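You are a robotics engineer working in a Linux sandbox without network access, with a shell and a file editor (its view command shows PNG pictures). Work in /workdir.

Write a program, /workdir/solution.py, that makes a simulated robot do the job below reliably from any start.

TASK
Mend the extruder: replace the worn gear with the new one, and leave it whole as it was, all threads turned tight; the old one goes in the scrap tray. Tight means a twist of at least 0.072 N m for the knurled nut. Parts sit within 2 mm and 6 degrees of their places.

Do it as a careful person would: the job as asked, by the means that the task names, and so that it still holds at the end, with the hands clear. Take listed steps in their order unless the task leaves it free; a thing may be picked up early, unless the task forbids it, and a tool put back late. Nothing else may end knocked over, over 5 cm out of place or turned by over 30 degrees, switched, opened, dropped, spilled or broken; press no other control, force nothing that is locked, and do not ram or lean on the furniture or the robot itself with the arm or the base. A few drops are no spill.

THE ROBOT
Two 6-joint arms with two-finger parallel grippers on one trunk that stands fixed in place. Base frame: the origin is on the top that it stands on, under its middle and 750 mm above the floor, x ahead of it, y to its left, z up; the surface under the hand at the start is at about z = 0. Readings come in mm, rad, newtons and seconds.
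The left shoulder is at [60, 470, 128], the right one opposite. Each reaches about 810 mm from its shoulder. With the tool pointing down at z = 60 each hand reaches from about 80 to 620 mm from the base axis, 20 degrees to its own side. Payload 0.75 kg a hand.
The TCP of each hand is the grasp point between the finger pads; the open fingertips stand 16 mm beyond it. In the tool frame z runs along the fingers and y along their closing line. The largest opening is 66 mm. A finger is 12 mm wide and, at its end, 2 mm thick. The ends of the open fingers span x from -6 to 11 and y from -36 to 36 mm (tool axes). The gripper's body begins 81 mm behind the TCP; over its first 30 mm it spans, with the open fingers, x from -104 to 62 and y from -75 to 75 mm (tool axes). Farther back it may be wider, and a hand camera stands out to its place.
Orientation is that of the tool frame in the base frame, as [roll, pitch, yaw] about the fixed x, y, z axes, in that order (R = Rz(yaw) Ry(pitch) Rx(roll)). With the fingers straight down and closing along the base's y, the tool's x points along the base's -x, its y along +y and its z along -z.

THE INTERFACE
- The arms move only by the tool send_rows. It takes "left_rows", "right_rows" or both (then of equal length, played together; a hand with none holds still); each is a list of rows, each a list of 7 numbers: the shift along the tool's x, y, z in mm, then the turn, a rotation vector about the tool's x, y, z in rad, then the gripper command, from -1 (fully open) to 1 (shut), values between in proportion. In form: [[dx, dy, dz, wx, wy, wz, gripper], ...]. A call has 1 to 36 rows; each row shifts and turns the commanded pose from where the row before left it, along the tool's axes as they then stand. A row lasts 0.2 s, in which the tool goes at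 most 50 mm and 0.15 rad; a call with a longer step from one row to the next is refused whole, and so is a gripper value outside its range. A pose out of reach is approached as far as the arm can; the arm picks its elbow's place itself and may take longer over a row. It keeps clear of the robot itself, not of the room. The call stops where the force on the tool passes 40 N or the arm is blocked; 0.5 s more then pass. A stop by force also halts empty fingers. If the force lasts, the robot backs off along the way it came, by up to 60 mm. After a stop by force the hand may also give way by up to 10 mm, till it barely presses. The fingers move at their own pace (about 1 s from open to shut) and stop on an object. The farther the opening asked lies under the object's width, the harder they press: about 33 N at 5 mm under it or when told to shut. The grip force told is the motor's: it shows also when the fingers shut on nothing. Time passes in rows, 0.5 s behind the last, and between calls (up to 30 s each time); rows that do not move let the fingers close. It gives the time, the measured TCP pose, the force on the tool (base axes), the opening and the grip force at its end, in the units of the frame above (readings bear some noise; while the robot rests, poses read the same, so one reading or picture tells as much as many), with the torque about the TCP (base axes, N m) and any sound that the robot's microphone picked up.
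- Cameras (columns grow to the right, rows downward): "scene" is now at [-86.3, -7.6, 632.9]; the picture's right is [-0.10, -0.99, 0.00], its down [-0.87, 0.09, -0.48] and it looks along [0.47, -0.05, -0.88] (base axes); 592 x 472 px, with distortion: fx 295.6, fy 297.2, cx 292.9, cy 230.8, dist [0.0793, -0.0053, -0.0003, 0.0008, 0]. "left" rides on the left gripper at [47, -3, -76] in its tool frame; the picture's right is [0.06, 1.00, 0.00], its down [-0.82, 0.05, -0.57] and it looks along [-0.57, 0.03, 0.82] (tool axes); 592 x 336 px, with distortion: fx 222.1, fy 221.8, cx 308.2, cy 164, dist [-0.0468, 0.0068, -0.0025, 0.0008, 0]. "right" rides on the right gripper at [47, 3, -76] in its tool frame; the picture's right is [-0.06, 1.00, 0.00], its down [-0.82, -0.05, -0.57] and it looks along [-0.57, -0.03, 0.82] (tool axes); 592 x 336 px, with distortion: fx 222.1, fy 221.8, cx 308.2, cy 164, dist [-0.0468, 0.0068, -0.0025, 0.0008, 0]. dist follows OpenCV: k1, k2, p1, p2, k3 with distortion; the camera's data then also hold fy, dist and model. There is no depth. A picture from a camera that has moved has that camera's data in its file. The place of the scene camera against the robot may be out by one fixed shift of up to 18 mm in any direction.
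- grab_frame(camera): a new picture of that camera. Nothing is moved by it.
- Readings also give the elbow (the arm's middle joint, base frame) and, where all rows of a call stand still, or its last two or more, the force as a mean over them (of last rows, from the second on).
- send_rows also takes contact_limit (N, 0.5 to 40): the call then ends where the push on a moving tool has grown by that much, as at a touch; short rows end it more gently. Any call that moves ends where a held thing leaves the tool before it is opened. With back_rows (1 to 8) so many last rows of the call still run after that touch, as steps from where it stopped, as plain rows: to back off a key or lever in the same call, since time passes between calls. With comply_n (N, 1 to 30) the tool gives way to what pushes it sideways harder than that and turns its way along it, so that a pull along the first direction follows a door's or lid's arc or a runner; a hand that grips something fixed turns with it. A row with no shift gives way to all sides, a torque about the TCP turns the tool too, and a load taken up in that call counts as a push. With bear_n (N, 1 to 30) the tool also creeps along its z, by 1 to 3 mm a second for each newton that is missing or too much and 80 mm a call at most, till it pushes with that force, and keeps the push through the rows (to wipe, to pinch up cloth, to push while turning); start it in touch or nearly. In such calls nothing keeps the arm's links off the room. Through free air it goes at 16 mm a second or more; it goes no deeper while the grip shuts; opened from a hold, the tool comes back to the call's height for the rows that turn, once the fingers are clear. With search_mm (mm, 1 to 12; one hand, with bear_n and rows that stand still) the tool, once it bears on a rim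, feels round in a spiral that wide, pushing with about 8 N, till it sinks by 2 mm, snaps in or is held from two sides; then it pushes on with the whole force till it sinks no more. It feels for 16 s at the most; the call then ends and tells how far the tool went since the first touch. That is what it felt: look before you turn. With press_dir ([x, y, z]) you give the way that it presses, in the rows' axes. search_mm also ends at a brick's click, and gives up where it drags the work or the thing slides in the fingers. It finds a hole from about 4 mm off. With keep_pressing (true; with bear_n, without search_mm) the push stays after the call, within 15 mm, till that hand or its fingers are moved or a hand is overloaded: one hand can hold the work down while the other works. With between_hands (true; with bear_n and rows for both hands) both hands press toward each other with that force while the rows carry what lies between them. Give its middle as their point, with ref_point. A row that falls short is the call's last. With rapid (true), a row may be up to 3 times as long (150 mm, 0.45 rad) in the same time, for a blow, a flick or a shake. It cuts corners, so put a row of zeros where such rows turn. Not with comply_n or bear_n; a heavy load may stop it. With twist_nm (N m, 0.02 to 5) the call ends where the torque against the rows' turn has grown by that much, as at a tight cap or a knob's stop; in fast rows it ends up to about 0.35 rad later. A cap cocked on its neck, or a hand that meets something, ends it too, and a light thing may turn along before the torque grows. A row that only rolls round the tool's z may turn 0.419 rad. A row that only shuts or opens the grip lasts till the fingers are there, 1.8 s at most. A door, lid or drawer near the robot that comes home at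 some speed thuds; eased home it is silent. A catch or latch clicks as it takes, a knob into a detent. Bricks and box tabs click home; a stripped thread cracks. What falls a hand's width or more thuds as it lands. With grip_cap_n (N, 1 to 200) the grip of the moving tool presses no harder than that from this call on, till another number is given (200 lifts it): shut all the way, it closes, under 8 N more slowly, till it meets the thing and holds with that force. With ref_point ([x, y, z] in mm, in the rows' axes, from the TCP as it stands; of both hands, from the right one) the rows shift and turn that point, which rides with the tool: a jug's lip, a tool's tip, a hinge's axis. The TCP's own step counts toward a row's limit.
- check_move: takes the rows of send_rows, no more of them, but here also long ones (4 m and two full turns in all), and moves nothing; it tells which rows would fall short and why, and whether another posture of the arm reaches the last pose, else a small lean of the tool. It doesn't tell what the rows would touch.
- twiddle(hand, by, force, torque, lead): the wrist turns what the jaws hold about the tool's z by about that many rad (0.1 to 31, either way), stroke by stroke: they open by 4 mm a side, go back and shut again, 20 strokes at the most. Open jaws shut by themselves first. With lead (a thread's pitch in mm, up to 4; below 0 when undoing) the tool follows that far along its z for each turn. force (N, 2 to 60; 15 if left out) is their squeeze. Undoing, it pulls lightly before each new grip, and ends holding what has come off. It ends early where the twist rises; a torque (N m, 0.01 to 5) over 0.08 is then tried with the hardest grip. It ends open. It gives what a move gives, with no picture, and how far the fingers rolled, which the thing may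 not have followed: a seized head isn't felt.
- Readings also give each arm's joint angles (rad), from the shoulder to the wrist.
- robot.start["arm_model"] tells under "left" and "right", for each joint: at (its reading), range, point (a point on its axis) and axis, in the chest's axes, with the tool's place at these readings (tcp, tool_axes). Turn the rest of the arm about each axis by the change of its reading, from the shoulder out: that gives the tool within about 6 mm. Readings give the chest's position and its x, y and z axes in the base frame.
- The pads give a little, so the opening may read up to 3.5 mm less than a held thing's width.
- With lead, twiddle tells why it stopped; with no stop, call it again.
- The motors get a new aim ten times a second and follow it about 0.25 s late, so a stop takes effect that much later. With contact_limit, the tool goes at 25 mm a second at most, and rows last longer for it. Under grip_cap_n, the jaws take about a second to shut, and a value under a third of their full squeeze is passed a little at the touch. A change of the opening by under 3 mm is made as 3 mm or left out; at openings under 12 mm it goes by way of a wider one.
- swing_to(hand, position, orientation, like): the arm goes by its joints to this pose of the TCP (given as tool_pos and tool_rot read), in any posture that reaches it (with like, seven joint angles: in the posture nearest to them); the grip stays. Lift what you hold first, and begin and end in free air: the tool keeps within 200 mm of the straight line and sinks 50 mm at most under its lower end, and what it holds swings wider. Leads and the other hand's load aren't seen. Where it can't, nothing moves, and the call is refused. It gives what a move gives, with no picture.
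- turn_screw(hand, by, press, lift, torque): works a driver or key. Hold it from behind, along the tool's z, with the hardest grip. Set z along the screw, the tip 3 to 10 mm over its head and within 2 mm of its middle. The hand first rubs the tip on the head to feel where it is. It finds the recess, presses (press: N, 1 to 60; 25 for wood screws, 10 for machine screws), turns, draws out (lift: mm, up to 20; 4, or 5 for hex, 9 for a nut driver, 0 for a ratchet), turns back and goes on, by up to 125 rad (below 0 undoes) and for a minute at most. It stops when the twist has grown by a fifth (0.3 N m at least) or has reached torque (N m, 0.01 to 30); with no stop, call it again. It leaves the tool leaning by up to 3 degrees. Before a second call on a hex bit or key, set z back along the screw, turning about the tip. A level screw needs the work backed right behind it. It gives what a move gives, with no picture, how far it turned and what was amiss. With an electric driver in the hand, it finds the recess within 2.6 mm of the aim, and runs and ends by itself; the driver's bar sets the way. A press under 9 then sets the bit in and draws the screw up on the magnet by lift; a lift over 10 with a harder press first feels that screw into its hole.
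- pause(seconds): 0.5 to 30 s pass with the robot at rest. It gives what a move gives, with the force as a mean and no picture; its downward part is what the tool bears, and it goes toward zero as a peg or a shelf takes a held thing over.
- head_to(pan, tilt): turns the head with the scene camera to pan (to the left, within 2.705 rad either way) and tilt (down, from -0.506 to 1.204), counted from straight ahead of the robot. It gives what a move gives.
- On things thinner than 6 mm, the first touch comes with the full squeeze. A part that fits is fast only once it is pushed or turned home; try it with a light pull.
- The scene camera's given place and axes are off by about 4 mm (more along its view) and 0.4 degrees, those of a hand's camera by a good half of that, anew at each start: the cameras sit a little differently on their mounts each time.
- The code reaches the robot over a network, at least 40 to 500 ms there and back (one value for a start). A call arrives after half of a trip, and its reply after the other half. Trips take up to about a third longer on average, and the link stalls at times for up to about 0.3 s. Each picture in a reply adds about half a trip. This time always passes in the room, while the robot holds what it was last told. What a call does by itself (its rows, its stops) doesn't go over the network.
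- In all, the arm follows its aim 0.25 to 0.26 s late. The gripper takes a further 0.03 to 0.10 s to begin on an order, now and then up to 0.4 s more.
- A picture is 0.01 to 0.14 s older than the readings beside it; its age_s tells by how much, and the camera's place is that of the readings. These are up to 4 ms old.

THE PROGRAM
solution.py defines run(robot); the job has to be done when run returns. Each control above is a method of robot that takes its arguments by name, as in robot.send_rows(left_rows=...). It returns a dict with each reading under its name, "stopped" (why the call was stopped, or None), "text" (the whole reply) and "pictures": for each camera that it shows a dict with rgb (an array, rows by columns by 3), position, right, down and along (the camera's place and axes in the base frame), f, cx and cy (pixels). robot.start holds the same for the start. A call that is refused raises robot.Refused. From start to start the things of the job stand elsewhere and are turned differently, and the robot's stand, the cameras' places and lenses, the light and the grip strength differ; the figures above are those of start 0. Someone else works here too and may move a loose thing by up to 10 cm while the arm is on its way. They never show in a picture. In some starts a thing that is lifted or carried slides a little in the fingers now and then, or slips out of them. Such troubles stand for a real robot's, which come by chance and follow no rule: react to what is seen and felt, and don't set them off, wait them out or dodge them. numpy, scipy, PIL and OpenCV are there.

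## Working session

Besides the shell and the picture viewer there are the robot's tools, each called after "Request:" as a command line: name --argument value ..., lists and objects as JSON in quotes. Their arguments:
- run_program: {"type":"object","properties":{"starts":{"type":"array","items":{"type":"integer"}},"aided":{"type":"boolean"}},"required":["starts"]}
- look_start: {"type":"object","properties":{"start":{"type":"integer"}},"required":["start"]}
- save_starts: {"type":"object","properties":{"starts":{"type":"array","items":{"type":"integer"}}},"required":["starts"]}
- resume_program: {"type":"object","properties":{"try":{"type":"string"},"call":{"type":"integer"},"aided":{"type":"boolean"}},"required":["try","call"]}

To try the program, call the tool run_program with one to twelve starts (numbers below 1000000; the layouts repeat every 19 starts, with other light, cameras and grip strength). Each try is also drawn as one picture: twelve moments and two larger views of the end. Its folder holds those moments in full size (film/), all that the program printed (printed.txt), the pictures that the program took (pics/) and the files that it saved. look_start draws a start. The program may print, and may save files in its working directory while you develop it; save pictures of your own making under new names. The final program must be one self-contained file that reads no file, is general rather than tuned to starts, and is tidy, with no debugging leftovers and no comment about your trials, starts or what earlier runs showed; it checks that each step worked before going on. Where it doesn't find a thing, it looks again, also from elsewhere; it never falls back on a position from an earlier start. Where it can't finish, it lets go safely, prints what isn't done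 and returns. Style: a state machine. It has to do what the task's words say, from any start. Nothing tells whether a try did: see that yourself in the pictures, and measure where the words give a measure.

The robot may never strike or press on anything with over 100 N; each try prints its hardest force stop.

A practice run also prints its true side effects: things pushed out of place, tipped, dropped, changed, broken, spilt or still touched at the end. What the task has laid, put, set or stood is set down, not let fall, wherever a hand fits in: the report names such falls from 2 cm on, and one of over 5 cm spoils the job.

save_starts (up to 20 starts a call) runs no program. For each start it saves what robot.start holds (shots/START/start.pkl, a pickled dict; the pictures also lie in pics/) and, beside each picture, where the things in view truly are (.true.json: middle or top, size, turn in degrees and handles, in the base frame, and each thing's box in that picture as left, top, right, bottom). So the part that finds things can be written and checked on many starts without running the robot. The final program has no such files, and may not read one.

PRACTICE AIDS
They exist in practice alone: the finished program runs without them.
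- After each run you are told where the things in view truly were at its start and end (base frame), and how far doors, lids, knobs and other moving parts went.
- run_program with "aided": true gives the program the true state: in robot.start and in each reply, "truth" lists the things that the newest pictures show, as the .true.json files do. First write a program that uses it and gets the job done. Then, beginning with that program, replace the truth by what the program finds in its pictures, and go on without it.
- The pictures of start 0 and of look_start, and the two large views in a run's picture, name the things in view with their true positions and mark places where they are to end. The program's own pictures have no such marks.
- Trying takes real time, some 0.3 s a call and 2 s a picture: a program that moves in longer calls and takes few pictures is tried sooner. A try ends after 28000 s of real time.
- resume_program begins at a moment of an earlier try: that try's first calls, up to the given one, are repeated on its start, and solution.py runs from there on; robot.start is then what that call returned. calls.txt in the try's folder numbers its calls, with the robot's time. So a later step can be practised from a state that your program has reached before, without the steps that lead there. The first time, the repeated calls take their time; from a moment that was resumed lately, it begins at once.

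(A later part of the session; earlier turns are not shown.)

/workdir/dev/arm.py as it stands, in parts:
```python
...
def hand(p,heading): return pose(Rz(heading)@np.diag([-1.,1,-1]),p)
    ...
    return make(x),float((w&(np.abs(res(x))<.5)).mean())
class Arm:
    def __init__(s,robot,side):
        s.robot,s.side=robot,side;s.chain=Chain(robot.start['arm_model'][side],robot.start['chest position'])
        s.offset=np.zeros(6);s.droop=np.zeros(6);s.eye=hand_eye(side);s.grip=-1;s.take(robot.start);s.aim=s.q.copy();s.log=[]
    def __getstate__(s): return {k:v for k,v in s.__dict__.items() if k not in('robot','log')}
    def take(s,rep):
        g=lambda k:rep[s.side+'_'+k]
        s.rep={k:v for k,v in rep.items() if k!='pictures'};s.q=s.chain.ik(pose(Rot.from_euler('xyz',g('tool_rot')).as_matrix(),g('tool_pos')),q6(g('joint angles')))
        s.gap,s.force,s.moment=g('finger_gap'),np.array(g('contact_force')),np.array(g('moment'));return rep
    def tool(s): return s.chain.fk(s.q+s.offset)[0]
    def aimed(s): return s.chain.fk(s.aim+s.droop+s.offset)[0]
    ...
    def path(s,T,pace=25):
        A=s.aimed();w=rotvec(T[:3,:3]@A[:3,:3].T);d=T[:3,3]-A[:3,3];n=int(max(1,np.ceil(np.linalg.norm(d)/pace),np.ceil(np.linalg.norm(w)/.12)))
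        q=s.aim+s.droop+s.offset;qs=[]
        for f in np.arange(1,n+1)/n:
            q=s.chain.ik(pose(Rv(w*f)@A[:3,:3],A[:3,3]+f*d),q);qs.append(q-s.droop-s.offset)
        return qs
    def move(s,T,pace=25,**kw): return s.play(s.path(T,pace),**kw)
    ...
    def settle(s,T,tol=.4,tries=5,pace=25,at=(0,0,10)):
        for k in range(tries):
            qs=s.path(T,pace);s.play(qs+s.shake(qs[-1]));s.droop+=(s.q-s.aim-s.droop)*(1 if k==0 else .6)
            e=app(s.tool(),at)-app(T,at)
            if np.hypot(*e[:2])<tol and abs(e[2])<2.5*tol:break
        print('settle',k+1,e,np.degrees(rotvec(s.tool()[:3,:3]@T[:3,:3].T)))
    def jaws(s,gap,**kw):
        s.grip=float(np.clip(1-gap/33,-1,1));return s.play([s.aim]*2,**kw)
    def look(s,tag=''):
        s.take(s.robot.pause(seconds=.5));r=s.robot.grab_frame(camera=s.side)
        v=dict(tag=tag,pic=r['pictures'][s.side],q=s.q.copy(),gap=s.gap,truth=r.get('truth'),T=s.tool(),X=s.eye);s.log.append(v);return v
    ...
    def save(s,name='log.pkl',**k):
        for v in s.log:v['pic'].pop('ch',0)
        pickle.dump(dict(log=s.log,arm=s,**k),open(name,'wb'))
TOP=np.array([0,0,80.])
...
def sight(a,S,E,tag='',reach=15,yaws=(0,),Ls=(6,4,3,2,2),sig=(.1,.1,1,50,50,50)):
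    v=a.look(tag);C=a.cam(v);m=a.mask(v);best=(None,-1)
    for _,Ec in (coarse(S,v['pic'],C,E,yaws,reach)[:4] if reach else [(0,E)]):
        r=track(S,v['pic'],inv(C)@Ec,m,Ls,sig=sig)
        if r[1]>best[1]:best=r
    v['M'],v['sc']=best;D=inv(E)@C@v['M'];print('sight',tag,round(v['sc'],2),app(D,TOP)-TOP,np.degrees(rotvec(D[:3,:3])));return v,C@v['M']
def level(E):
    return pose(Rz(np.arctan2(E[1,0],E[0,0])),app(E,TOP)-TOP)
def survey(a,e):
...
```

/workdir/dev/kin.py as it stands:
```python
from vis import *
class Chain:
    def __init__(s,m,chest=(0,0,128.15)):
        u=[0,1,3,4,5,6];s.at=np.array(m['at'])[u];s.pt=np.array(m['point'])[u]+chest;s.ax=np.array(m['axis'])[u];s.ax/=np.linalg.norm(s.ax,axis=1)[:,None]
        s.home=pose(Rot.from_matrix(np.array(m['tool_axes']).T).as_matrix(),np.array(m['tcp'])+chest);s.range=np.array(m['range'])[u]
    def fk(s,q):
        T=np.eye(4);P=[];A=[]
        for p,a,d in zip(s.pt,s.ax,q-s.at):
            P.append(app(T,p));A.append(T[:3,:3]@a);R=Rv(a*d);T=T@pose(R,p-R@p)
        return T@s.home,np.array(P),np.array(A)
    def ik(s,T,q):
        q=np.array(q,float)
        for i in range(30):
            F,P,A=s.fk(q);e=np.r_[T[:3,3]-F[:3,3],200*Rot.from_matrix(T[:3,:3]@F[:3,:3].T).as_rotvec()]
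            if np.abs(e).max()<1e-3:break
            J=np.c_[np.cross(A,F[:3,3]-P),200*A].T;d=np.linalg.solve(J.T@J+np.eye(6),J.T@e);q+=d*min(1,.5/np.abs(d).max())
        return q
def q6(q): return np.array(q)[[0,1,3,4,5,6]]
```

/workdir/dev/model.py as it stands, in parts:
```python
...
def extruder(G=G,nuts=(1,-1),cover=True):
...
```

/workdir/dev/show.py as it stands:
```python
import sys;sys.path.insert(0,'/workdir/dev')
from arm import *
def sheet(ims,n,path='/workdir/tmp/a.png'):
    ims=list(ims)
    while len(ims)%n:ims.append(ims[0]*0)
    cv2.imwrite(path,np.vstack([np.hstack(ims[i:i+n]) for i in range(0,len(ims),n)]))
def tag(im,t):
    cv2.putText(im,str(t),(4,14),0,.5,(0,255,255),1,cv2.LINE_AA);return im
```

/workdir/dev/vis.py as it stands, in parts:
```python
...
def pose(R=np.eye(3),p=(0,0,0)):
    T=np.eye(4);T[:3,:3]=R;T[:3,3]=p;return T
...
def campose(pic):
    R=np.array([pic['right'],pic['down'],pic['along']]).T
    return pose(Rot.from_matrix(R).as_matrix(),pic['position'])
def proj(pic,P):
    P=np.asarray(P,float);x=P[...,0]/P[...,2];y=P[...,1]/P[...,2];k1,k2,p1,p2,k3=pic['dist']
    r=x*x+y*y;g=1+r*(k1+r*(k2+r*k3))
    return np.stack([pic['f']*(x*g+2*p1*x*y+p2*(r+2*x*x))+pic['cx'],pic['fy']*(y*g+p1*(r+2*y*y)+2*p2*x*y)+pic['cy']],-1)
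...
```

View /workdir/tmp/a.png

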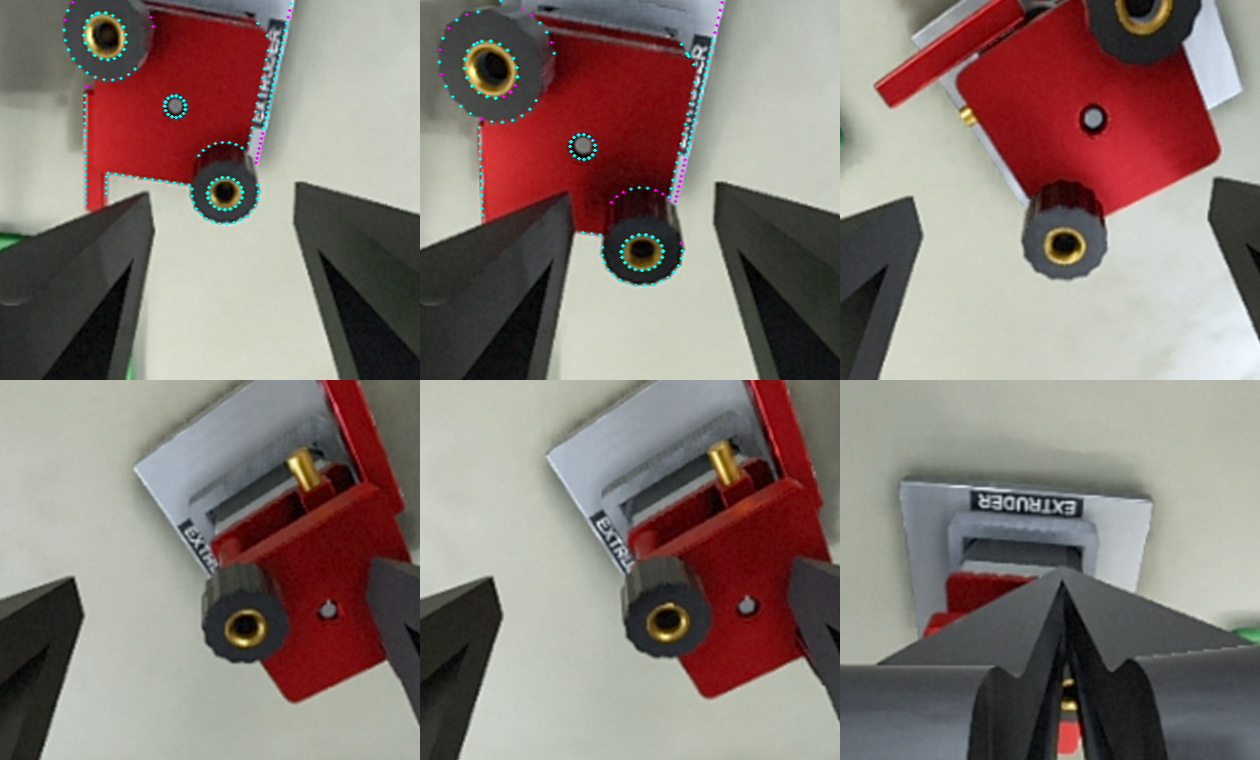

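```bash
cd /workdir
python3 - <<'E'
s=open('dev/arm.py').read()
s=s.replace("""            if np.hypot(*e[:2])<tol and""","""            if s.verbose:print('   try',e,(s.q+s.offset-s.chain.ik(T,s.q))*1000,s.force)
            if np.hypot(*e[:2])<tol and""")
s=s.replace("class Arm:\n","class Arm:\n    verbose=False\n")
s=s.replace("    def jaws(s","""    def rows(s,rows,**kw):
        T=s.chain.fk(s.aim)[0]
        for r in rows:
            T=T@pose(Rv(r[3:6]),r[:3]);s.aim=s.chain.ik(T,s.aim)
        s.grip=rows[-1][6];rep=s.take(s.robot.send_rows(**{s.side+'_rows':[[float(v) for v in r] for r in rows]},**kw))
        if rep['stopped']:print('stopped:',rep['stopped'])
        return rep
    def jaws(s""")
s+='''
def roll(by,g,pace=.4):
    n=int(np.ceil(abs(by)/pace));return [[0,0,0,0,0,by/n,g]]*n
def brief(r):
    return [l for l in r['text'].split('\\n') if not l.startswith(('left','chest','head','right_tool','right_elbow','right_joint','right joints'))]
def tr(v,names=('knurled nut','extruder')):
    return [(t['name'],t['centre'],t['yaw'],t['tilt']) for t in v['truth'] if t['name'] in names]
'''
open('dev/arm.py','w').write(s)
E
cat > solution.py <<'E'
import sys;sys.path.insert(0,'/workdir/dev')
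from arm import *
def run(robot):
    T = {t['name']: t for t in robot.start['truth']}
    a=Arm(robot,'right');E,views=survey(a,T['extruder']['centre']);S=extruder();a.verbose=True
    h=np.radians(45);a.jaws(28);op=a.grip
    n=np.array([-15.5,-15.5,0])
    a.settle(hand(app(E,n+[0,0,125]),h),1.0)
    v,F=sight(a,S,E,'hover',0,Ls=(4,3,2,2));E=level(F)
    a.settle(hand(app(E,n+[0,0,101]),h),pace=8)
    v,F=sight(a,S,E,'at',0,Ls=(4,3,2,2))
    a.save(E=E)
    def st(t):print(t,round(a.rep['time']),app(inv(E),a.tool()[:3,3]),'gap',a.gap,a.rep['right_finger_force'],'F',a.force,'M',a.moment,'lag',round(1000*(a.q-a.aim-a.droop)[5]),a.rep.get('sound',''))
    a.rows([[0,0,0,0,0,0,1]],grip_cap_n=25);st('shut')
    for k in range(6):
        a.rows(roll(-.03,1));st('creep')
    a.rows([[0,0,0,0,0,0,op]]+roll(.18,op));st('back')
    for k in range(30):
        a.rows([[0,0,0,0,0,0,1]]+roll(-np.pi,1));st('turn %d'%k)
        if k>=8:
            z=a.tool()[2,3];a.rows([[0,0,-8,0,0,0,1]]);st('pull')
            if a.tool()[2,3]>z+2.5:break
            a.rows([[0,0,8,0,0,0,1]])
        a.rows([[0,0,0,0,0,0,op],[0,0,-.4,0,0,0,op]]+roll(np.pi,op))
        if k%2:
            st('back');v=a.look('tw%d'%k);print(tr(v))
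    a.rows([[0,0,-5,0,0,0,1]]*5);st('up');v=a.look('up');print(tr(v))
    a.save(E=E)
E
```

```text
(no output)
```

Request:
run_program --starts '[0]' --aided true

```text
start 0: the program ran to its end; ended at 155 s after 90 calls; force stops 0; side effects: ex nut0 is still touched; picture: runs/008_start0/film.png
truly, at the start (base frame, mm): extruder middle [163.0, -225.0, 46.0], turned -91.0 degrees; extruder cover middle [163.0, -225.0, 77.0], turned -91.0 degrees; new gear middle [226.0, 12.0, 13.0], turned -88.0 degrees; knurled nut middle [148.0, -209.0, 89.0], turned -91.0 degrees; knurled nut middle [178.0, -240.0, 89.0], turned -91.0 degrees; scrap top [205.0, 134.0, 4.0], turned -99.0 degrees; leaflet middle [376.0, -265.0, 169.0], turned -90.0 degrees; soldering iron middle [325.0, -490.0, 39.0], turned -90.0 degrees; cell charger test button middle [330.0, 390.0, 25.0], slid to -0.0 (shut 0.0, open 3.0); cell charger middle [400.0, 390.0, 17.0], turned -90.0 degrees; iron rest middle [300.0, -490.0, 24.0], turned -90.0 degrees; soldering iron cord middle [306.0, -428.0, 6.0]; reflow hot plate start button middle [252.0, 525.0, 28.0], slid to -0.0 (shut 0.0, open 3.0); rough bracket middle [220.0, 470.0, 21.0], turned -90.0 degrees; tip cleaner middle [440.0, -600.0, 20.0], turned -90.0 degrees; bench power supply volts dial middle [399.0, 222.0, 75.0], turned to 0.0 degrees (shut 0.0, open 180.0)
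truly, at the end (base frame, mm): extruder middle [163.0, -226.0, 46.0], turned -91.0 degrees; extruder cover middle [163.0, -226.0, 77.0], turned -91.0 degrees; new gear middle [226.0, 12.0, 13.0], turned -88.0 degrees; knurled nut middle [149.0, -210.0, 122.0], turned -81.0 degrees; knurled nut middle [179.0, -242.0, 89.0], turned -91.0 degrees; scrap top [205.0, 134.0, 4.0], turned -99.0 degrees; spares tray middle [228.0, -43.0, 5.0], turned -88.0 degrees; leaflet middle [376.0, -265.0, 169.0], turned -90.0 degrees; cell charger test button middle [330.0, 390.0, 25.0], slid to -0.0 (shut 0.0, open 3.0); cell charger middle [400.0, 390.0, 17.0], turned -90.0 degrees; reflow hot plate start button middle [252.0, 525.0, 28.0], slid to -0.0 (shut 0.0, open 3.0); soldering iron cord middle [306.0, -428.0, 6.0]; rough bracket middle [220.0, 470.0, 21.0], turned -90.0 degrees; bench power supply volts dial middle [399.0, 222.0, 75.0], turned to 0.0 degrees (shut 0.0, open 180.0); bench power supply power switch middle [403.0, 240.0, 28.0], turned to -7.0 degrees (shut -7.0, open 7.0); pasted board middle [225.0, 350.0, 6.0], turned -86.0 degrees
truly, parts that move: cell charger test button slides from 0 (shut) to 3 (open) mm: -0 at the start, -0 to -0 on the way, -0 at the end; reflow hot plate start button slides from 0 (shut) to 3 (open) mm: -0 at the start, -0 to -0 on the way, -0 at the end; bench power supply volts dial turns from 0 (shut) to 180 (open) degrees: 0 at the start, 0 to 0 on the way, 0 at the end; bench power supply power switch turns from -7 (shut) to 7 (open) degrees: -7 at the start, -7 to -7 on the way, -7 at the end
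0.6 -0.4] M [-0.07 -0.19 -0.05] lag 12 
turn 3 95 [-16.18 -15.13 102.05] gap 16.3 24.3 F [0.1 1.  0.1] M [ 0.11 -0.08 -0.05] lag 19 
back 98 [-15.13 -15.32 102.33] gap 28.2 0.1 F [ 0.2  0.3 -0.8] M [-0.04  0.06  0.06] lag -12 
[('extruder', [162.0, -225.0, 46.0], -90.0, 0), ('knurled nut', [147.0, -209.0, 90.0], -83.0, 0), ('knurled nut', [178.0, -240.0, 89.0], -90.0, 0)]
turn 4 102 [-15.07 -16.33 102.45] gap 16.3 24.6 F [-1.5 -4.1  5.8] M [ 0.07  0.06 -0.08] lag 15 
turn 5 108 [-15.   -16.41 102.87] gap 16.3 23.9 F [-1.2 -3.5  5.1] M [ 0.08 -0.01 -0.07] lag 20 
back 110 [-14.82 -15.48 102.82] gap 28.2 0.0 F [ 0.7  1.5 -0.5] M [-0.05  0.03  0.02] lag -10 
[('extruder', [162.0, -225.0, 46.0], -90.0, 0), ('knurled nut', [147.0, -209.0, 91.0], -84.0, 0), ('knurled nut', [178.0, -240.0, 89.0], -90.0, 0)]
turn 6 115 [-15.11 -16.1  103.38] gap 16.3 24.4 F [-0.8 -1.7  2.7] M [ 0.12  0.09 -0.06] lag 22 
turn 7 120 [-14.71 -16.77 103.67] gap 16.3 25.0 F [-2.  -2.7  1.8] M [ 0.1   0.12 -0.06] lag 15 
back 124 [-14.72 -14.85 103.46] gap 28.2 0.0 F [-0.4 -0.2 -0.1] M [-0.06  0.05  0.03] lag -10 
[('extruder', [162.0, -225.0, 46.0], -90.0, 0), ('knurled nut', [147.0, -209.0, 92.0], -84.0, 0), ('knurled nut', [178.0, -240.0, 89.0], -90.0, 0)]
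turn 8 128 [-14.81 -16.35 104.27] gap 16.3 24.4 F [-0.1 -2.4 -0.1] M [ 0.14  0.07 -0.05] lag 14 
pull 129 [-11.29 -17.67 104.45] gap 16.3 24.3 F [-0.8  0.3 -9.5] M [ 0.18  0.14 -0.03] lag 5 
turn 9 135 [-14.3  -15.99 104.76] gap 16.3 23.8 F [-2.9 -4.7  2.6] M [ 0.07 -0.01 -0.06] lag 16 
pull 136 [-11.6  -16.97 105.27] gap 16.3 24.1 F [-0.4 -1.2 -9.1] M [ 0.2   0.15 -0.06] lag 10 
back 140 [-16.13 -15.41 104.81] gap 28.2 0.1 F [-0.1  0.9 -0.5] M [-0.01 -0.02  0.07] lag -17 
[('extruder', [163.0, -225.0, 46.0], -91.0, 0), ('knurled nut', [148.0, -209.0, 93.0], -82.0, 0), ('knurled nut', [178.0, -241.0, 89.0], -91.0, 0)]
turn 10 144 [-14.78 -15.32 105.06] gap 16.3 24.1 F [-0.6 -0.6  0.8] M [ 0.16  0.01 -0.03] lag 17 
pull 145 [-11.61 -16.48 105.39] gap 16.3 24.6 F [-1.2 -0.4 -8.6] M [ 0.22  0.11 -0.08] lag 7 
turn 11 151 [-14.13 -15.28 105.52] gap 16.3 23.7 F [-0.8 -2.5  1.2] M [ 0.04  0.02 -0.06] lag 20 
pull 152 [-12.9  -15.65 109.45] gap 16.3 23.5 F [-0.7  0.8 -2.1] M [-0.03 -0.01  0.  ] lag 7 
up 154 [-13.48 -14.29 133.44] gap 16.3 23.9 F [-0.8 -0.2 -2.5] M [ 0.05 -0.01 -0.04] lag 0 
[('extruder', [163.0, -226.0, 46.0], -91.0, 0), ('knurled nut', [149.0, -210.0, 122.0], -81.0, 1), ('knurled nut', [179.0, -242.0, 89.0], -91.0, 0)]
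```

```bash
cd /workdir; sed -n '10,48p' $(ls -d runs/* | tail -1)/printed.txt | cut -c1-200
```

```text
calib 8 [ 0.    0.95 -0.32 -5.03 -2.27  5.54] E [ 178.12 -230.72   -0.44] -92.7 dX [-0.14  0.07 -0.01] rms [0.63 0.52 0.65 0.75 0.36 0.37]
   try [ 1.36 -4.88 -3.44] [  0.68   3.53   9.06 -16.77   5.07   6.22] [-1.1 -1.3 -0.7]
   try [ 0.83  2.04 -1.08] [ -0.3    4.35  -0.42   0.38 -10.14  -2.86] [ 0.8  2.  -0.1]
   try [-0.63  1.07  0.71] [ 2.69 -1.05 -1.5   1.26 -1.25  2.57] [ 0.1  0.2 -0.2]
   try [0.4  0.41 0.84] [ 0.28 -0.54 -2.46 -1.53  1.26  1.2 ] [-0.8 -0.4 -0.2]
settle 4 [0.4  0.41 0.84] [ 0.06 -0.11 -0.02]
sight hover 0.98 [ 0.07 -0.27  0.41] [-0.39 -0.17  0.05]
   try [ 0.56 -0.63  0.52] [-1.28 -1.88  0.01 -2.17  2.11 -0.02] [-0.7 -1.9 -0.3]
   try [-0.4   0.28  0.05] [-0.46 -0.73  0.58  3.21 -1.33  0.46] [-0.4  0.2  0.1]
   try [ 0.3   0.49 -0.22] [-1.8  -0.57  1.42  2.17 -4.91 -2.74] [-0.8 -0.9 -0.1]
   try [ 0.2   0.05 -0.46] [-0.25 -2.49  4.28 -0.56 -7.12 -2.27] [ 0.  -0.7  0.1]
settle 4 [ 0.2   0.05 -0.46] [ 0.27 -0.14  0.13]
sight at 0.88 [-0.33  0.26 -0.28] [-0.36 -0.25  0.16]
shut 67 [-15.27 -15.7  100.5 ] gap 16.3 24.3 F [ 0.9 -0.2  2. ] M [-0.05 -0.05 -0.02] lag -3 
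creep 68 [-15.31 -15.61 100.54] gap 16.3 24.3 F [-0.9 -0.9  1.2] M [-0.06  0.03 -0.09] lag 13 
creep 69 [-15.3  -15.61 100.53] gap 16.3 25.1 F [0.1 0.4 0.4] M [ 0.01  0.07 -0.1 ] lag 13 
creep 70 [-15.28 -15.59 100.5 ] gap 16.3 24.7 F [-0.8 -1.   1. ] M [-0.04  0.04 -0.07] lag 7 
creep 70 [-15.3  -15.6  100.52] gap 16.3 24.3 F [-0.3  0.1 -0.5] M [ 0.17  0.06 -0.08] lag 12 
creep 71 [-15.42 -15.61 100.54] gap 16.3 24.7 F [-1.2  1.7  0.8] M [ 0.13  0.08 -0.07] lag 10 
creep 72 [-15.28 -15.6  100.5 ] gap 16.3 25.2 F [-0.4 -1.   0.5] M [-0.03 -0.04 -0.04] lag 2 
back 73 [-14.73 -15.75 100.47] gap 28.2 0.2 F [ 0.5 -0.4  0.5] M [-0.03  0.01  0.08] lag -9 
turn 0 76 [-15.4  -15.52 100.81] gap 16.3 24.2 F [-0.3 -0.1 -0.7] M [ 0.18  0.11 -0.02] lag 19 
turn 1 82 [-15.77 -15.13 101.35] gap 16.3 24.1 F [ 1.5  0.4 -3. ] M [ 0.19 -0.06 -0.03] lag 14 
back 85 [-15.39 -15.98 101.3 ] gap 28.2 0.2 F [ 0.2 -0.6  0.3] M [-0.06  0.01 -0.01] lag -9 
[('extruder', [163.0, -225.0, 46.0], -91.0, 0), ('knurled nut', [147.0, -209.0, 90.0], -82.0, 0), ('knurled nut', [178.0, -240.0, 89.0], -91.0, 0)]
turn 2 89 [-15.56 -15.4  101.64] gap 16.3 23.5 F [-0.3  0.6 -0.4] M [-0.07 -0.19 -0.05] lag 12 
turn 3 95 [-16.18 -15.13 102.05] gap 16.3 24.3 F [0.1 1.  0.1] M [ 0.11 -0.08 -0.05] lag 19 
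back 98 [-15.13 -15.32 102.33] gap 28.2 0.1 F [ 0.2  0.3 -0.8] M [-0.04  0.06  0.06] lag -12 
[('extruder', [162.0, -225.0, 46.0], -90.0, 0), ('knurled nut', [147.0, -209.0, 90.0], -83.0, 0), ('knurled nut', [178.0, -240.0, 89.0], -90.0, 0)]
turn 4 102 [-15.07 -16.33 102.45] gap 16.3 24.6 F [-1.5 -4.1  5.8] M [ 0.07  0.06 -0.08] lag 15 
turn 5 108 [-15.   -16.41 102.87] gap 16.3 23.9 F [-1.2 -3.5  5.1] M [ 0.08 -0.01 -0.07] lag 20 
back 110 [-14.82 -15.48 102.82] gap 28.2 0.0 F [ 0.7  1.5 -0.5] M [-0.05  0.03  0.02] lag -10 
[('extruder', [162.0, -225.0, 46.0], -90.0, 0), ('knurled nut', [147.0, -209.0, 91.0], -84.0, 0), ('knurled nut', [178.0, -240.0, 89.0], -90.0, 0)]
turn 6 115 [-15.11 -16.1  103.38] gap 16.3 24.4 F [-0.8 -1.7  2.7] M [ 0.12  0.09 -0.06] lag 22 
turn 7 120 [-14.71 -16.77 103.67] gap 16.3 25.0 F [-2.  -2.7  1.8] M [ 0.1   0.12 -0.06] lag 15 
back 124 [-14.72 -14.85 103.46] gap 28.2 0.0 F [-0.4 -0.2 -0.1] M [-0.06  0.05  0.03] lag -10 
[('extruder', [162.0, -225.0, 46.0], -90.0, 0), ('knurled nut', [147.0, -209.0, 92.0], -84.0, 0), ('knurled nut', [178.0, -240.0, 89.0], -90.0, 0)]
turn 8 128 [-14.81 -16.35 104.27] gap 16.3 24.4 F [-0.1 -2.4 -0.1] M [ 0.14  0.07 -0.05] lag 14 
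pull 129 [-11.29 -17.67 104.45] gap 16.3 24.3 F [-0.8  0.3 -9.5] M [ 0.18  0.14 -0.03] lag 5 
```

```bash
cd /workdir
cat > tmp/m.py <<'E'
import sys;sys.path.insert(0,'/workdir/dev')
from show import *
import json
def rectify(pic,z=0,k=1.5):
    xs=np.arange(420,-160,-k);ys=np.arange(400,-520,-k);Y,X=np.meshgrid(ys,xs)
    uv=proj(pic,app(inv(campose(pic)),np.dstack([X,Y,0*X+z]))).astype(np.float32)
    im=cv2.remap(pic['rgb'][...,::-1].copy(),uv[...,0],uv[...,1],cv2.INTER_CUBIC)
    for x in range(-100,401,100):
        for y in range(-500,401,100):cv2.drawMarker(im,(int((400-y)/k),int((420-x)/k)),(255,0,0) if x or y else(0,255,255),0,7)
    return im
ims=[tag(rectify(pickle.load(open(f'shots/{s}/start.pkl','rb'))['pictures']['scene']),s) for s in(0,8,9,4)]
import glob
f=sorted(glob.glob('runs/008_start0/film/*'));print(f[:3],len(f),cv2.imread(f[0]).shape)
ims+=[cv2.resize(cv2.imread(f[i]),ims[0].shape[1::-1]) for i in(2,-1)]
sheet(ims,2)
for s in range(19):
    for c in('scene','right','left'):
        for t in json.load(open(f'shots/{s}/pics/000_{c}.true.json'))['things']:
            if 'spares' in t['name'] and s<5:print(s,t)
E
python3 tmp/m.py; python3 -c "
import pickle,sys
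sys.path.insert(0,'dev')
from arm import *
D=pickle.load(open('runs/008_start0/log.pkl','rb'))
print([t for t in D['log'][0]['truth'] if 'spares' in t['name'] or 'gear' in t['name']][:2])"
```

```text
['runs/008_start0/film/00_0s.png', 'runs/008_start0/film/01_13s.png', 'runs/008_start0/film/02_24s.png'] 12 (400, 640, 3)
3 {'name': 'spares tray', 'centre': [218.0, 68.0, 5.0], 'size': [180.0, 96.0, 9.0], 'yaw': -82.0, 'tilt': 0, 'foot_top_z': [0.0, 9.0], 'box': [230, 228, 301, 270]}
3 {'name': 'spares tray', 'centre': [218.0, 68.0, 5.0], 'size': [180.0, 96.0, 9.0], 'yaw': -82.0, 'tilt': 0, 'foot_top_z': [0.0, 9.0], 'box': [496, -18, 622, 26]}
3 {'name': 'spares tray', 'centre': [218.0, 68.0, 5.0], 'size': [180.0, 96.0, 9.0], 'yaw': -82.0, 'tilt': 0, 'foot_top_z': [0.0, 9.0], 'box': [256, -21, 431, 34]}
[{'name': 'new gear', 'centre': [226.0, 12.0, 13.0], 'size': [18.0, 18.0, 18.0], 'yaw': -88.0, 'tilt': 0, 'foot_top_z': [4.0, 22.0]}, {'name': 'spares tray', 'centre': [228.0, -43.0, 5.0], 'size': [180.0, 96.0, 9.0], 'yaw': -88.0, 'tilt': 0, 'foot_top_z': [0.0, 9.0]}]
```

View /workdir/tmp/a.png

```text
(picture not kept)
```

```bash
cd /workdir
cat > solution.py <<'E'
import sys;sys.path.insert(0,'/workdir/dev')
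from arm import *
def run(robot):
    D=pickle.load(open('/workdir/runs/008_start0/log.pkl','rb'));a=D['arm'];a.robot=robot;a.log=[];E=D['E'];a.verbose=False;a.take(robot.start)
    def st(t):print(t,round(a.rep['time']),app(inv(E),a.tool()[:3,3]),'gap',a.gap,a.rep['right_finger_force'],'F',a.force,'M',a.moment,a.rep.get('sound',''))
    W=pose(Rz(np.radians(-2)),[0,0,0]);TR=pose(Rz(np.radians(-90)),[249,-52,4])
    def up(z):
        T=a.aimed();T[2,3]=z;a.move(T,12)
    def park(xy,h,z,gap):
        up(140);p=app(TR,[*xy,0]);a.move(hand([p[0],p[1],140],h));a.look('carry');a.settle(hand(p+[0,0,z+15],h),1.5);a.look('over')
        for d in(5,1,-2,-4):a.move(hand(p+[0,0,z+d],h),3);print('  down',d,a.tool()[2,3]-4-z,a.force)
        a.jaws(gap);v=a.look('down');print(tr(v,('knurled nut','extruder cover','worn gear')));up(60);a.look('parked');up(140)
    park((10,20),1.4,18.4,28)
    h=np.radians(45);op=a.grip;n=np.array([15.5,15.5,0]);S=extruder(nuts=(1,))
    a.move(hand(app(E,n+[0,0,140]),h));a.settle(hand(app(E,n+[0,0,125]),h),1.0)
    v,F=sight(a,S,E,'nut1');E=level(F)
    a.settle(hand(app(E,n+[0,0,101]),h),pace=8)
    for k in range(20):
        a.rows([[0,0,0,0,0,0,1]]+roll(-np.pi,1))
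        if k>=9:
            st('turn %d'%k);z=a.tool()[2,3];a.rows([[0,0,-5,0,0,0,1]]);st('pull')
            if a.tool()[2,3]>z+1.5:break
            a.rows([[0,0,5,0,0,0,1]])
        a.rows([[0,0,0,0,0,0,op],[0,0,-.4,0,0,0,op]]+roll(np.pi,op))
    park((10,-20),1.4,18.4,28)
    S=extruder(nuts=());c=app(E,TOP)
    for hh,fw,z in((1.2,0,55),(2.2,0,45),(.2,-10,40),(3,-30,40)):
        a.move(hand(c+Rz(hh)@[fw,0,z],hh));v,F=sight(a,S,E,'cover');E=level(F)
    h=np.arctan2(E[1,0],E[0,0])+np.pi;a.move(hand(app(E,[0,0,125]),h));a.jaws(54);v,F=sight(a,S,E,'cover');E=level(F)
    a.settle(hand(app(E,[0,0,90.7]),h),pace=8);a.look('atcover');a.rows([[0,0,0,0,0,0,1]]);st('cover');a.look('held')
    for z in(94,98,102,106,110,116):up(z);st('lift')
    v=a.look('held');print(tr(v,('extruder','extruder cover','worn gear')))
    park((58,0),h,17.7,54)
    a.jaws(66)
    for hh,fw,z,tilt in((1.2,0,45,0),(2.2,0,35,0),(.2,-10,35,0),(3,-30,35,0),(1.2,0,20,0),(1.2,-55,40,0),(1.2,-55,0,.3),(1.2,-55,40,0),(2.4,-55,40,0),(2.4,-55,0,.3),(2.4,-55,40,0)):
        a.move(hand(c+Rz(hh)@[fw,0,z],hh)@pose(Rv([0,-tilt,0])));v=a.look('open');v['E']=E
    print(tr(v,('extruder','extruder cover','worn gear')))
    a.move(hand(c+[0,0,50],1.3));g=app(TR,[-55,0,0])
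    for hh,fw,z in((1.3,0,100),(1.3,0,60),(1.3,0,45),(1.3,-35,40),(2.1,-30,40)):
        a.move(hand(g+[0,0,100],hh));a.move(hand(g+Rz(hh)@[fw,0,z],hh));a.look('new')
    up(140);a.move(hand(c+[0,0,50],1.3))
    a.save(E=E,TR=TR)
E
```

```text
(no output)
```

Request:
resume_program --try "008_start0" --call 90 --aided true

```text
start 0: the program ran to its end; ended at 510 s after 217 calls; force stops 0; side effects: none; picture: runs/009_start0/film.png
truly, at the start (base frame, mm): extruder middle [163.0, -225.0, 46.0], turned -91.0 degrees; extruder cover middle [163.0, -225.0, 77.0], turned -91.0 degrees; new gear middle [226.0, 12.0, 13.0], turned -88.0 degrees; knurled nut middle [148.0, -209.0, 89.0], turned -91.0 degrees; knurled nut middle [178.0, -240.0, 89.0], turned -91.0 degrees; scrap top [205.0, 134.0, 4.0], turned -99.0 degrees; leaflet middle [376.0, -265.0, 169.0], turned -90.0 degrees; soldering iron middle [325.0, -490.0, 39.0], turned -90.0 degrees; cell charger test button middle [330.0, 390.0, 25.0], slid to -0.0 (shut 0.0, open 3.0); cell charger middle [400.0, 390.0, 17.0], turned -90.0 degrees; iron rest middle [300.0, -490.0, 24.0], turned -90.0 degrees; soldering iron cord middle [306.0, -428.0, 6.0]; reflow hot plate start button middle [252.0, 525.0, 28.0], slid to -0.0 (shut 0.0, open 3.0); rough bracket middle [220.0, 470.0, 21.0], turned -90.0 degrees; tip cleaner middle [440.0, -600.0, 20.0], turned -90.0 degrees; bench power supply volts dial middle [399.0, 222.0, 75.0], turned to 0.0 degrees (shut 0.0, open 180.0)
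truly, at the end (base frame, mm): extruder middle [166.0, -228.0, 46.0], turned -89.0 degrees; extruder cover middle [233.0, -96.0, 9.0], turned -89.0 degrees; new gear middle [226.0, 12.0, 13.0], turned -88.0 degrees; knurled nut middle [254.0, -47.0, 11.0], turned 135.0 degrees; knurled nut middle [248.0, -112.0, 20.0], turned -66.0 degrees; worn gear middle [166.0, -228.0, 63.0], turned -89.0 degrees; scrap top [205.0, 134.0, 4.0], turned -99.0 degrees; leaflet middle [376.0, -267.0, 169.0], turned -91.0 degrees; spares tray middle [228.0, -43.0, 5.0], turned -88.0 degrees; cell charger test button middle [330.0, 390.0, 25.0], slid to -0.0 (shut 0.0, open 3.0); cell charger middle [400.0, 390.0, 17.0], turned -90.0 degrees; reflow hot plate start button middle [252.0, 525.0, 28.0], slid to -0.0 (shut 0.0, open 3.0); soldering iron cord middle [306.0, -428.0, 6.0]; rough bracket middle [220.0, 470.0, 21.0], turned -90.0 degrees; bench power supply volts dial middle [399.0, 222.0, 75.0], turned to 0.0 degrees (shut 0.0, open 180.0); soldering iron middle [325.0, -490.0, 39.0], turned -90.0 degrees
truly, parts that move: cell charger test button slides from 0 (shut) to 3 (open) mm: -0 at the start, -0 to -0 on the way, -0 at the end; reflow hot plate start button slides from 0 (shut) to 3 (open) mm: -0 at the start, -0 to -0 on the way, -0 at the end; bench power supply volts dial turns from 0 (shut) to 180 (open) degrees: 0 at the start, 0 to 0 on the way, 0 at the end; bench power supply power switch turns from -7 (shut) to 7 (open) degrees: -7 at the start, -7 to -7 on the way, -7 at the end; insert press knob slides from 0 (shut) to 75 (open) mm: -0 at the start, -0 to -0 on the way, -0 at the end; bench power supply output button slides from 0 (shut) to 3 (open)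 mm: -0 at the start, -0 to -0 on the way, -0 at the end; test fan turns from 0 (shut) to 360 (open) degrees: 0 at the start, 0 to 0 on the way, 0 at the end; heat insert press power switch turns from -7 (shut) to 7 (open) degrees: -7 at the start, -7 to -7 on the way, -7 at the end
.3  2.9 -2.7] M [ 0.1  -0.07 -0.01] 
turn 17 327 [ 16.22  18.65 107.78] gap 16.3 23.8 F [ 0.4 -0.8  3.5] M [ 0.   -0.01 -0.06] 
pull 328 [ 17.16  18.25 108.87] gap 16.3 23.8 F [ 2.5  1.7 -3.7] M [ 0.08 -0.01 -0.04] 
turn 18 334 [ 16.86  18.33 108.86] gap 16.3 24.2 F [ 1.  -2.1  3.4] M [ 0.    0.01 -0.05] 
pull 335 [ 17.18  17.61 110.23] gap 16.3 24.2 F [ 2.3  0.7 -2.1] M [ 0.05 -0.06 -0.05] 
turn 19 342 [ 17.1   18.06 109.85] gap 16.3 23.7 F [-0.8 -2.5  3.1] M [-0.02  0.   -0.07] 
pull 343 [ 17.52  17.82 110.33] gap 16.3 23.8 F [-0.2  0.4 -2.2] M [ 0.04 -0.05 -0.03] 
settle 1 [ 0.13 -1.32 -3.04] [-0.46  0.06  0.28]
  down 5 10.860343482032114 [ 0.5 -0.4  2.1]
  down 1 7.146878524751976 [0.8 1.3 1.5]
  down -2 3.947188263779772 [0.  1.  1.6]
  down -4 0.42412919271095717 [ 0.1 -0.3  1.1]
[('extruder cover', [166.0, -228.0, 77.0], -89.0, 0), ('knurled nut', [254.0, -47.0, 11.0], 135.0, 0), ('knurled nut', [182.0, -243.0, 94.0], -74.0, 0)]
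sight cover 0.85 [ 2.01  2.47 -0.46] [0.19 0.18 2.21]
sight cover 0.93 [ 0.21 -0.07  0.69] [-0.3   0.18  0.1 ]
sight cover 0.96 [-0.34 -0.11 -0.1 ] [-0.22 -0.24  0.21]
sight cover 0.89 [-0.05 -0.28 -0.68] [-0.7  -0.01  0.04]
sight cover 0.89 [0.39 0.29 0.37] [ 0.11  0.18 -0.51]
settle 3 [ 0.03 -0.22 -0.92] [-0.23  0.04  0.06]
cover 407 [ 0.12  0.73 89.94] gap 41.6 22.0 F [ 0.7 -1.4 -0.2] M [-0.04  0.01  0.05] 
lift 409 [ 1.33  0.13 91.04] gap 41.3 22.4 F [ 1.9  1.9 -2.1] M [0.03 0.   0.06] 
lift 410 [ 1.49  0.07 95.6 ] gap 41.3 22.3 F [ 3.   2.5 -3.6] M [ 0.05 -0.03  0.01] 
lift 411 [ 1.33  0.32 99.43] gap 41.3 22.5 F [ 1.5  1.4 -3.8] M [ 0.06 -0.11 -0.02] 
lift 412 [  1.77   0.3  102.85] gap 41.3 22.2 F [ 2.3  1.8 -3.7] M [ 0.08 -0.04 -0.01] 
lift 413 [  2.48  -0.37 106.74] gap 41.3 22.5 F [ 1.6 -0.1 -3.7] M [ 0.01 -0.05  0.  ] 
lift 414 [  3.57  -1.5  112.56] gap 41.3 22.4 F [ 0.7  0.5 -2.4] M [ 0.03  0.01 -0.01] 
[('extruder', [166.0, -228.0, 46.0], -89.0, 0), ('extruder cover', [164.0, -231.0, 101.0], -89.0, 0)]
settle 2 [-0.82 -0.87 -2.49] [-0.1   0.18  0.08]
  down 5 12.864807978932777 [0.3 1.  1.1]
  down 1 8.472986856371637 [ 0.9 -0.7  0.5]
  down -2 5.576357756271069 [1.  0.5 1.6]
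  down -4 3.566737171143348 [0.6 0.6 1. ]
[('extruder cover', [233.0, -96.0, 9.0], -89.0, 0), ('knurled nut', [254.0, -47.0, 11.0], 135.0, 0), ('knurled nut', [248.0, -112.0, 20.0], -66.0, 0)]
[('extruder', [166.0, -228.0, 46.0], -89.0, 0), ('extruder cover', [233.0, -96.0, 9.0], -89.0, 0), ('worn gear', [166.0, -228.0, 63.0], -89.0, 0)]
```

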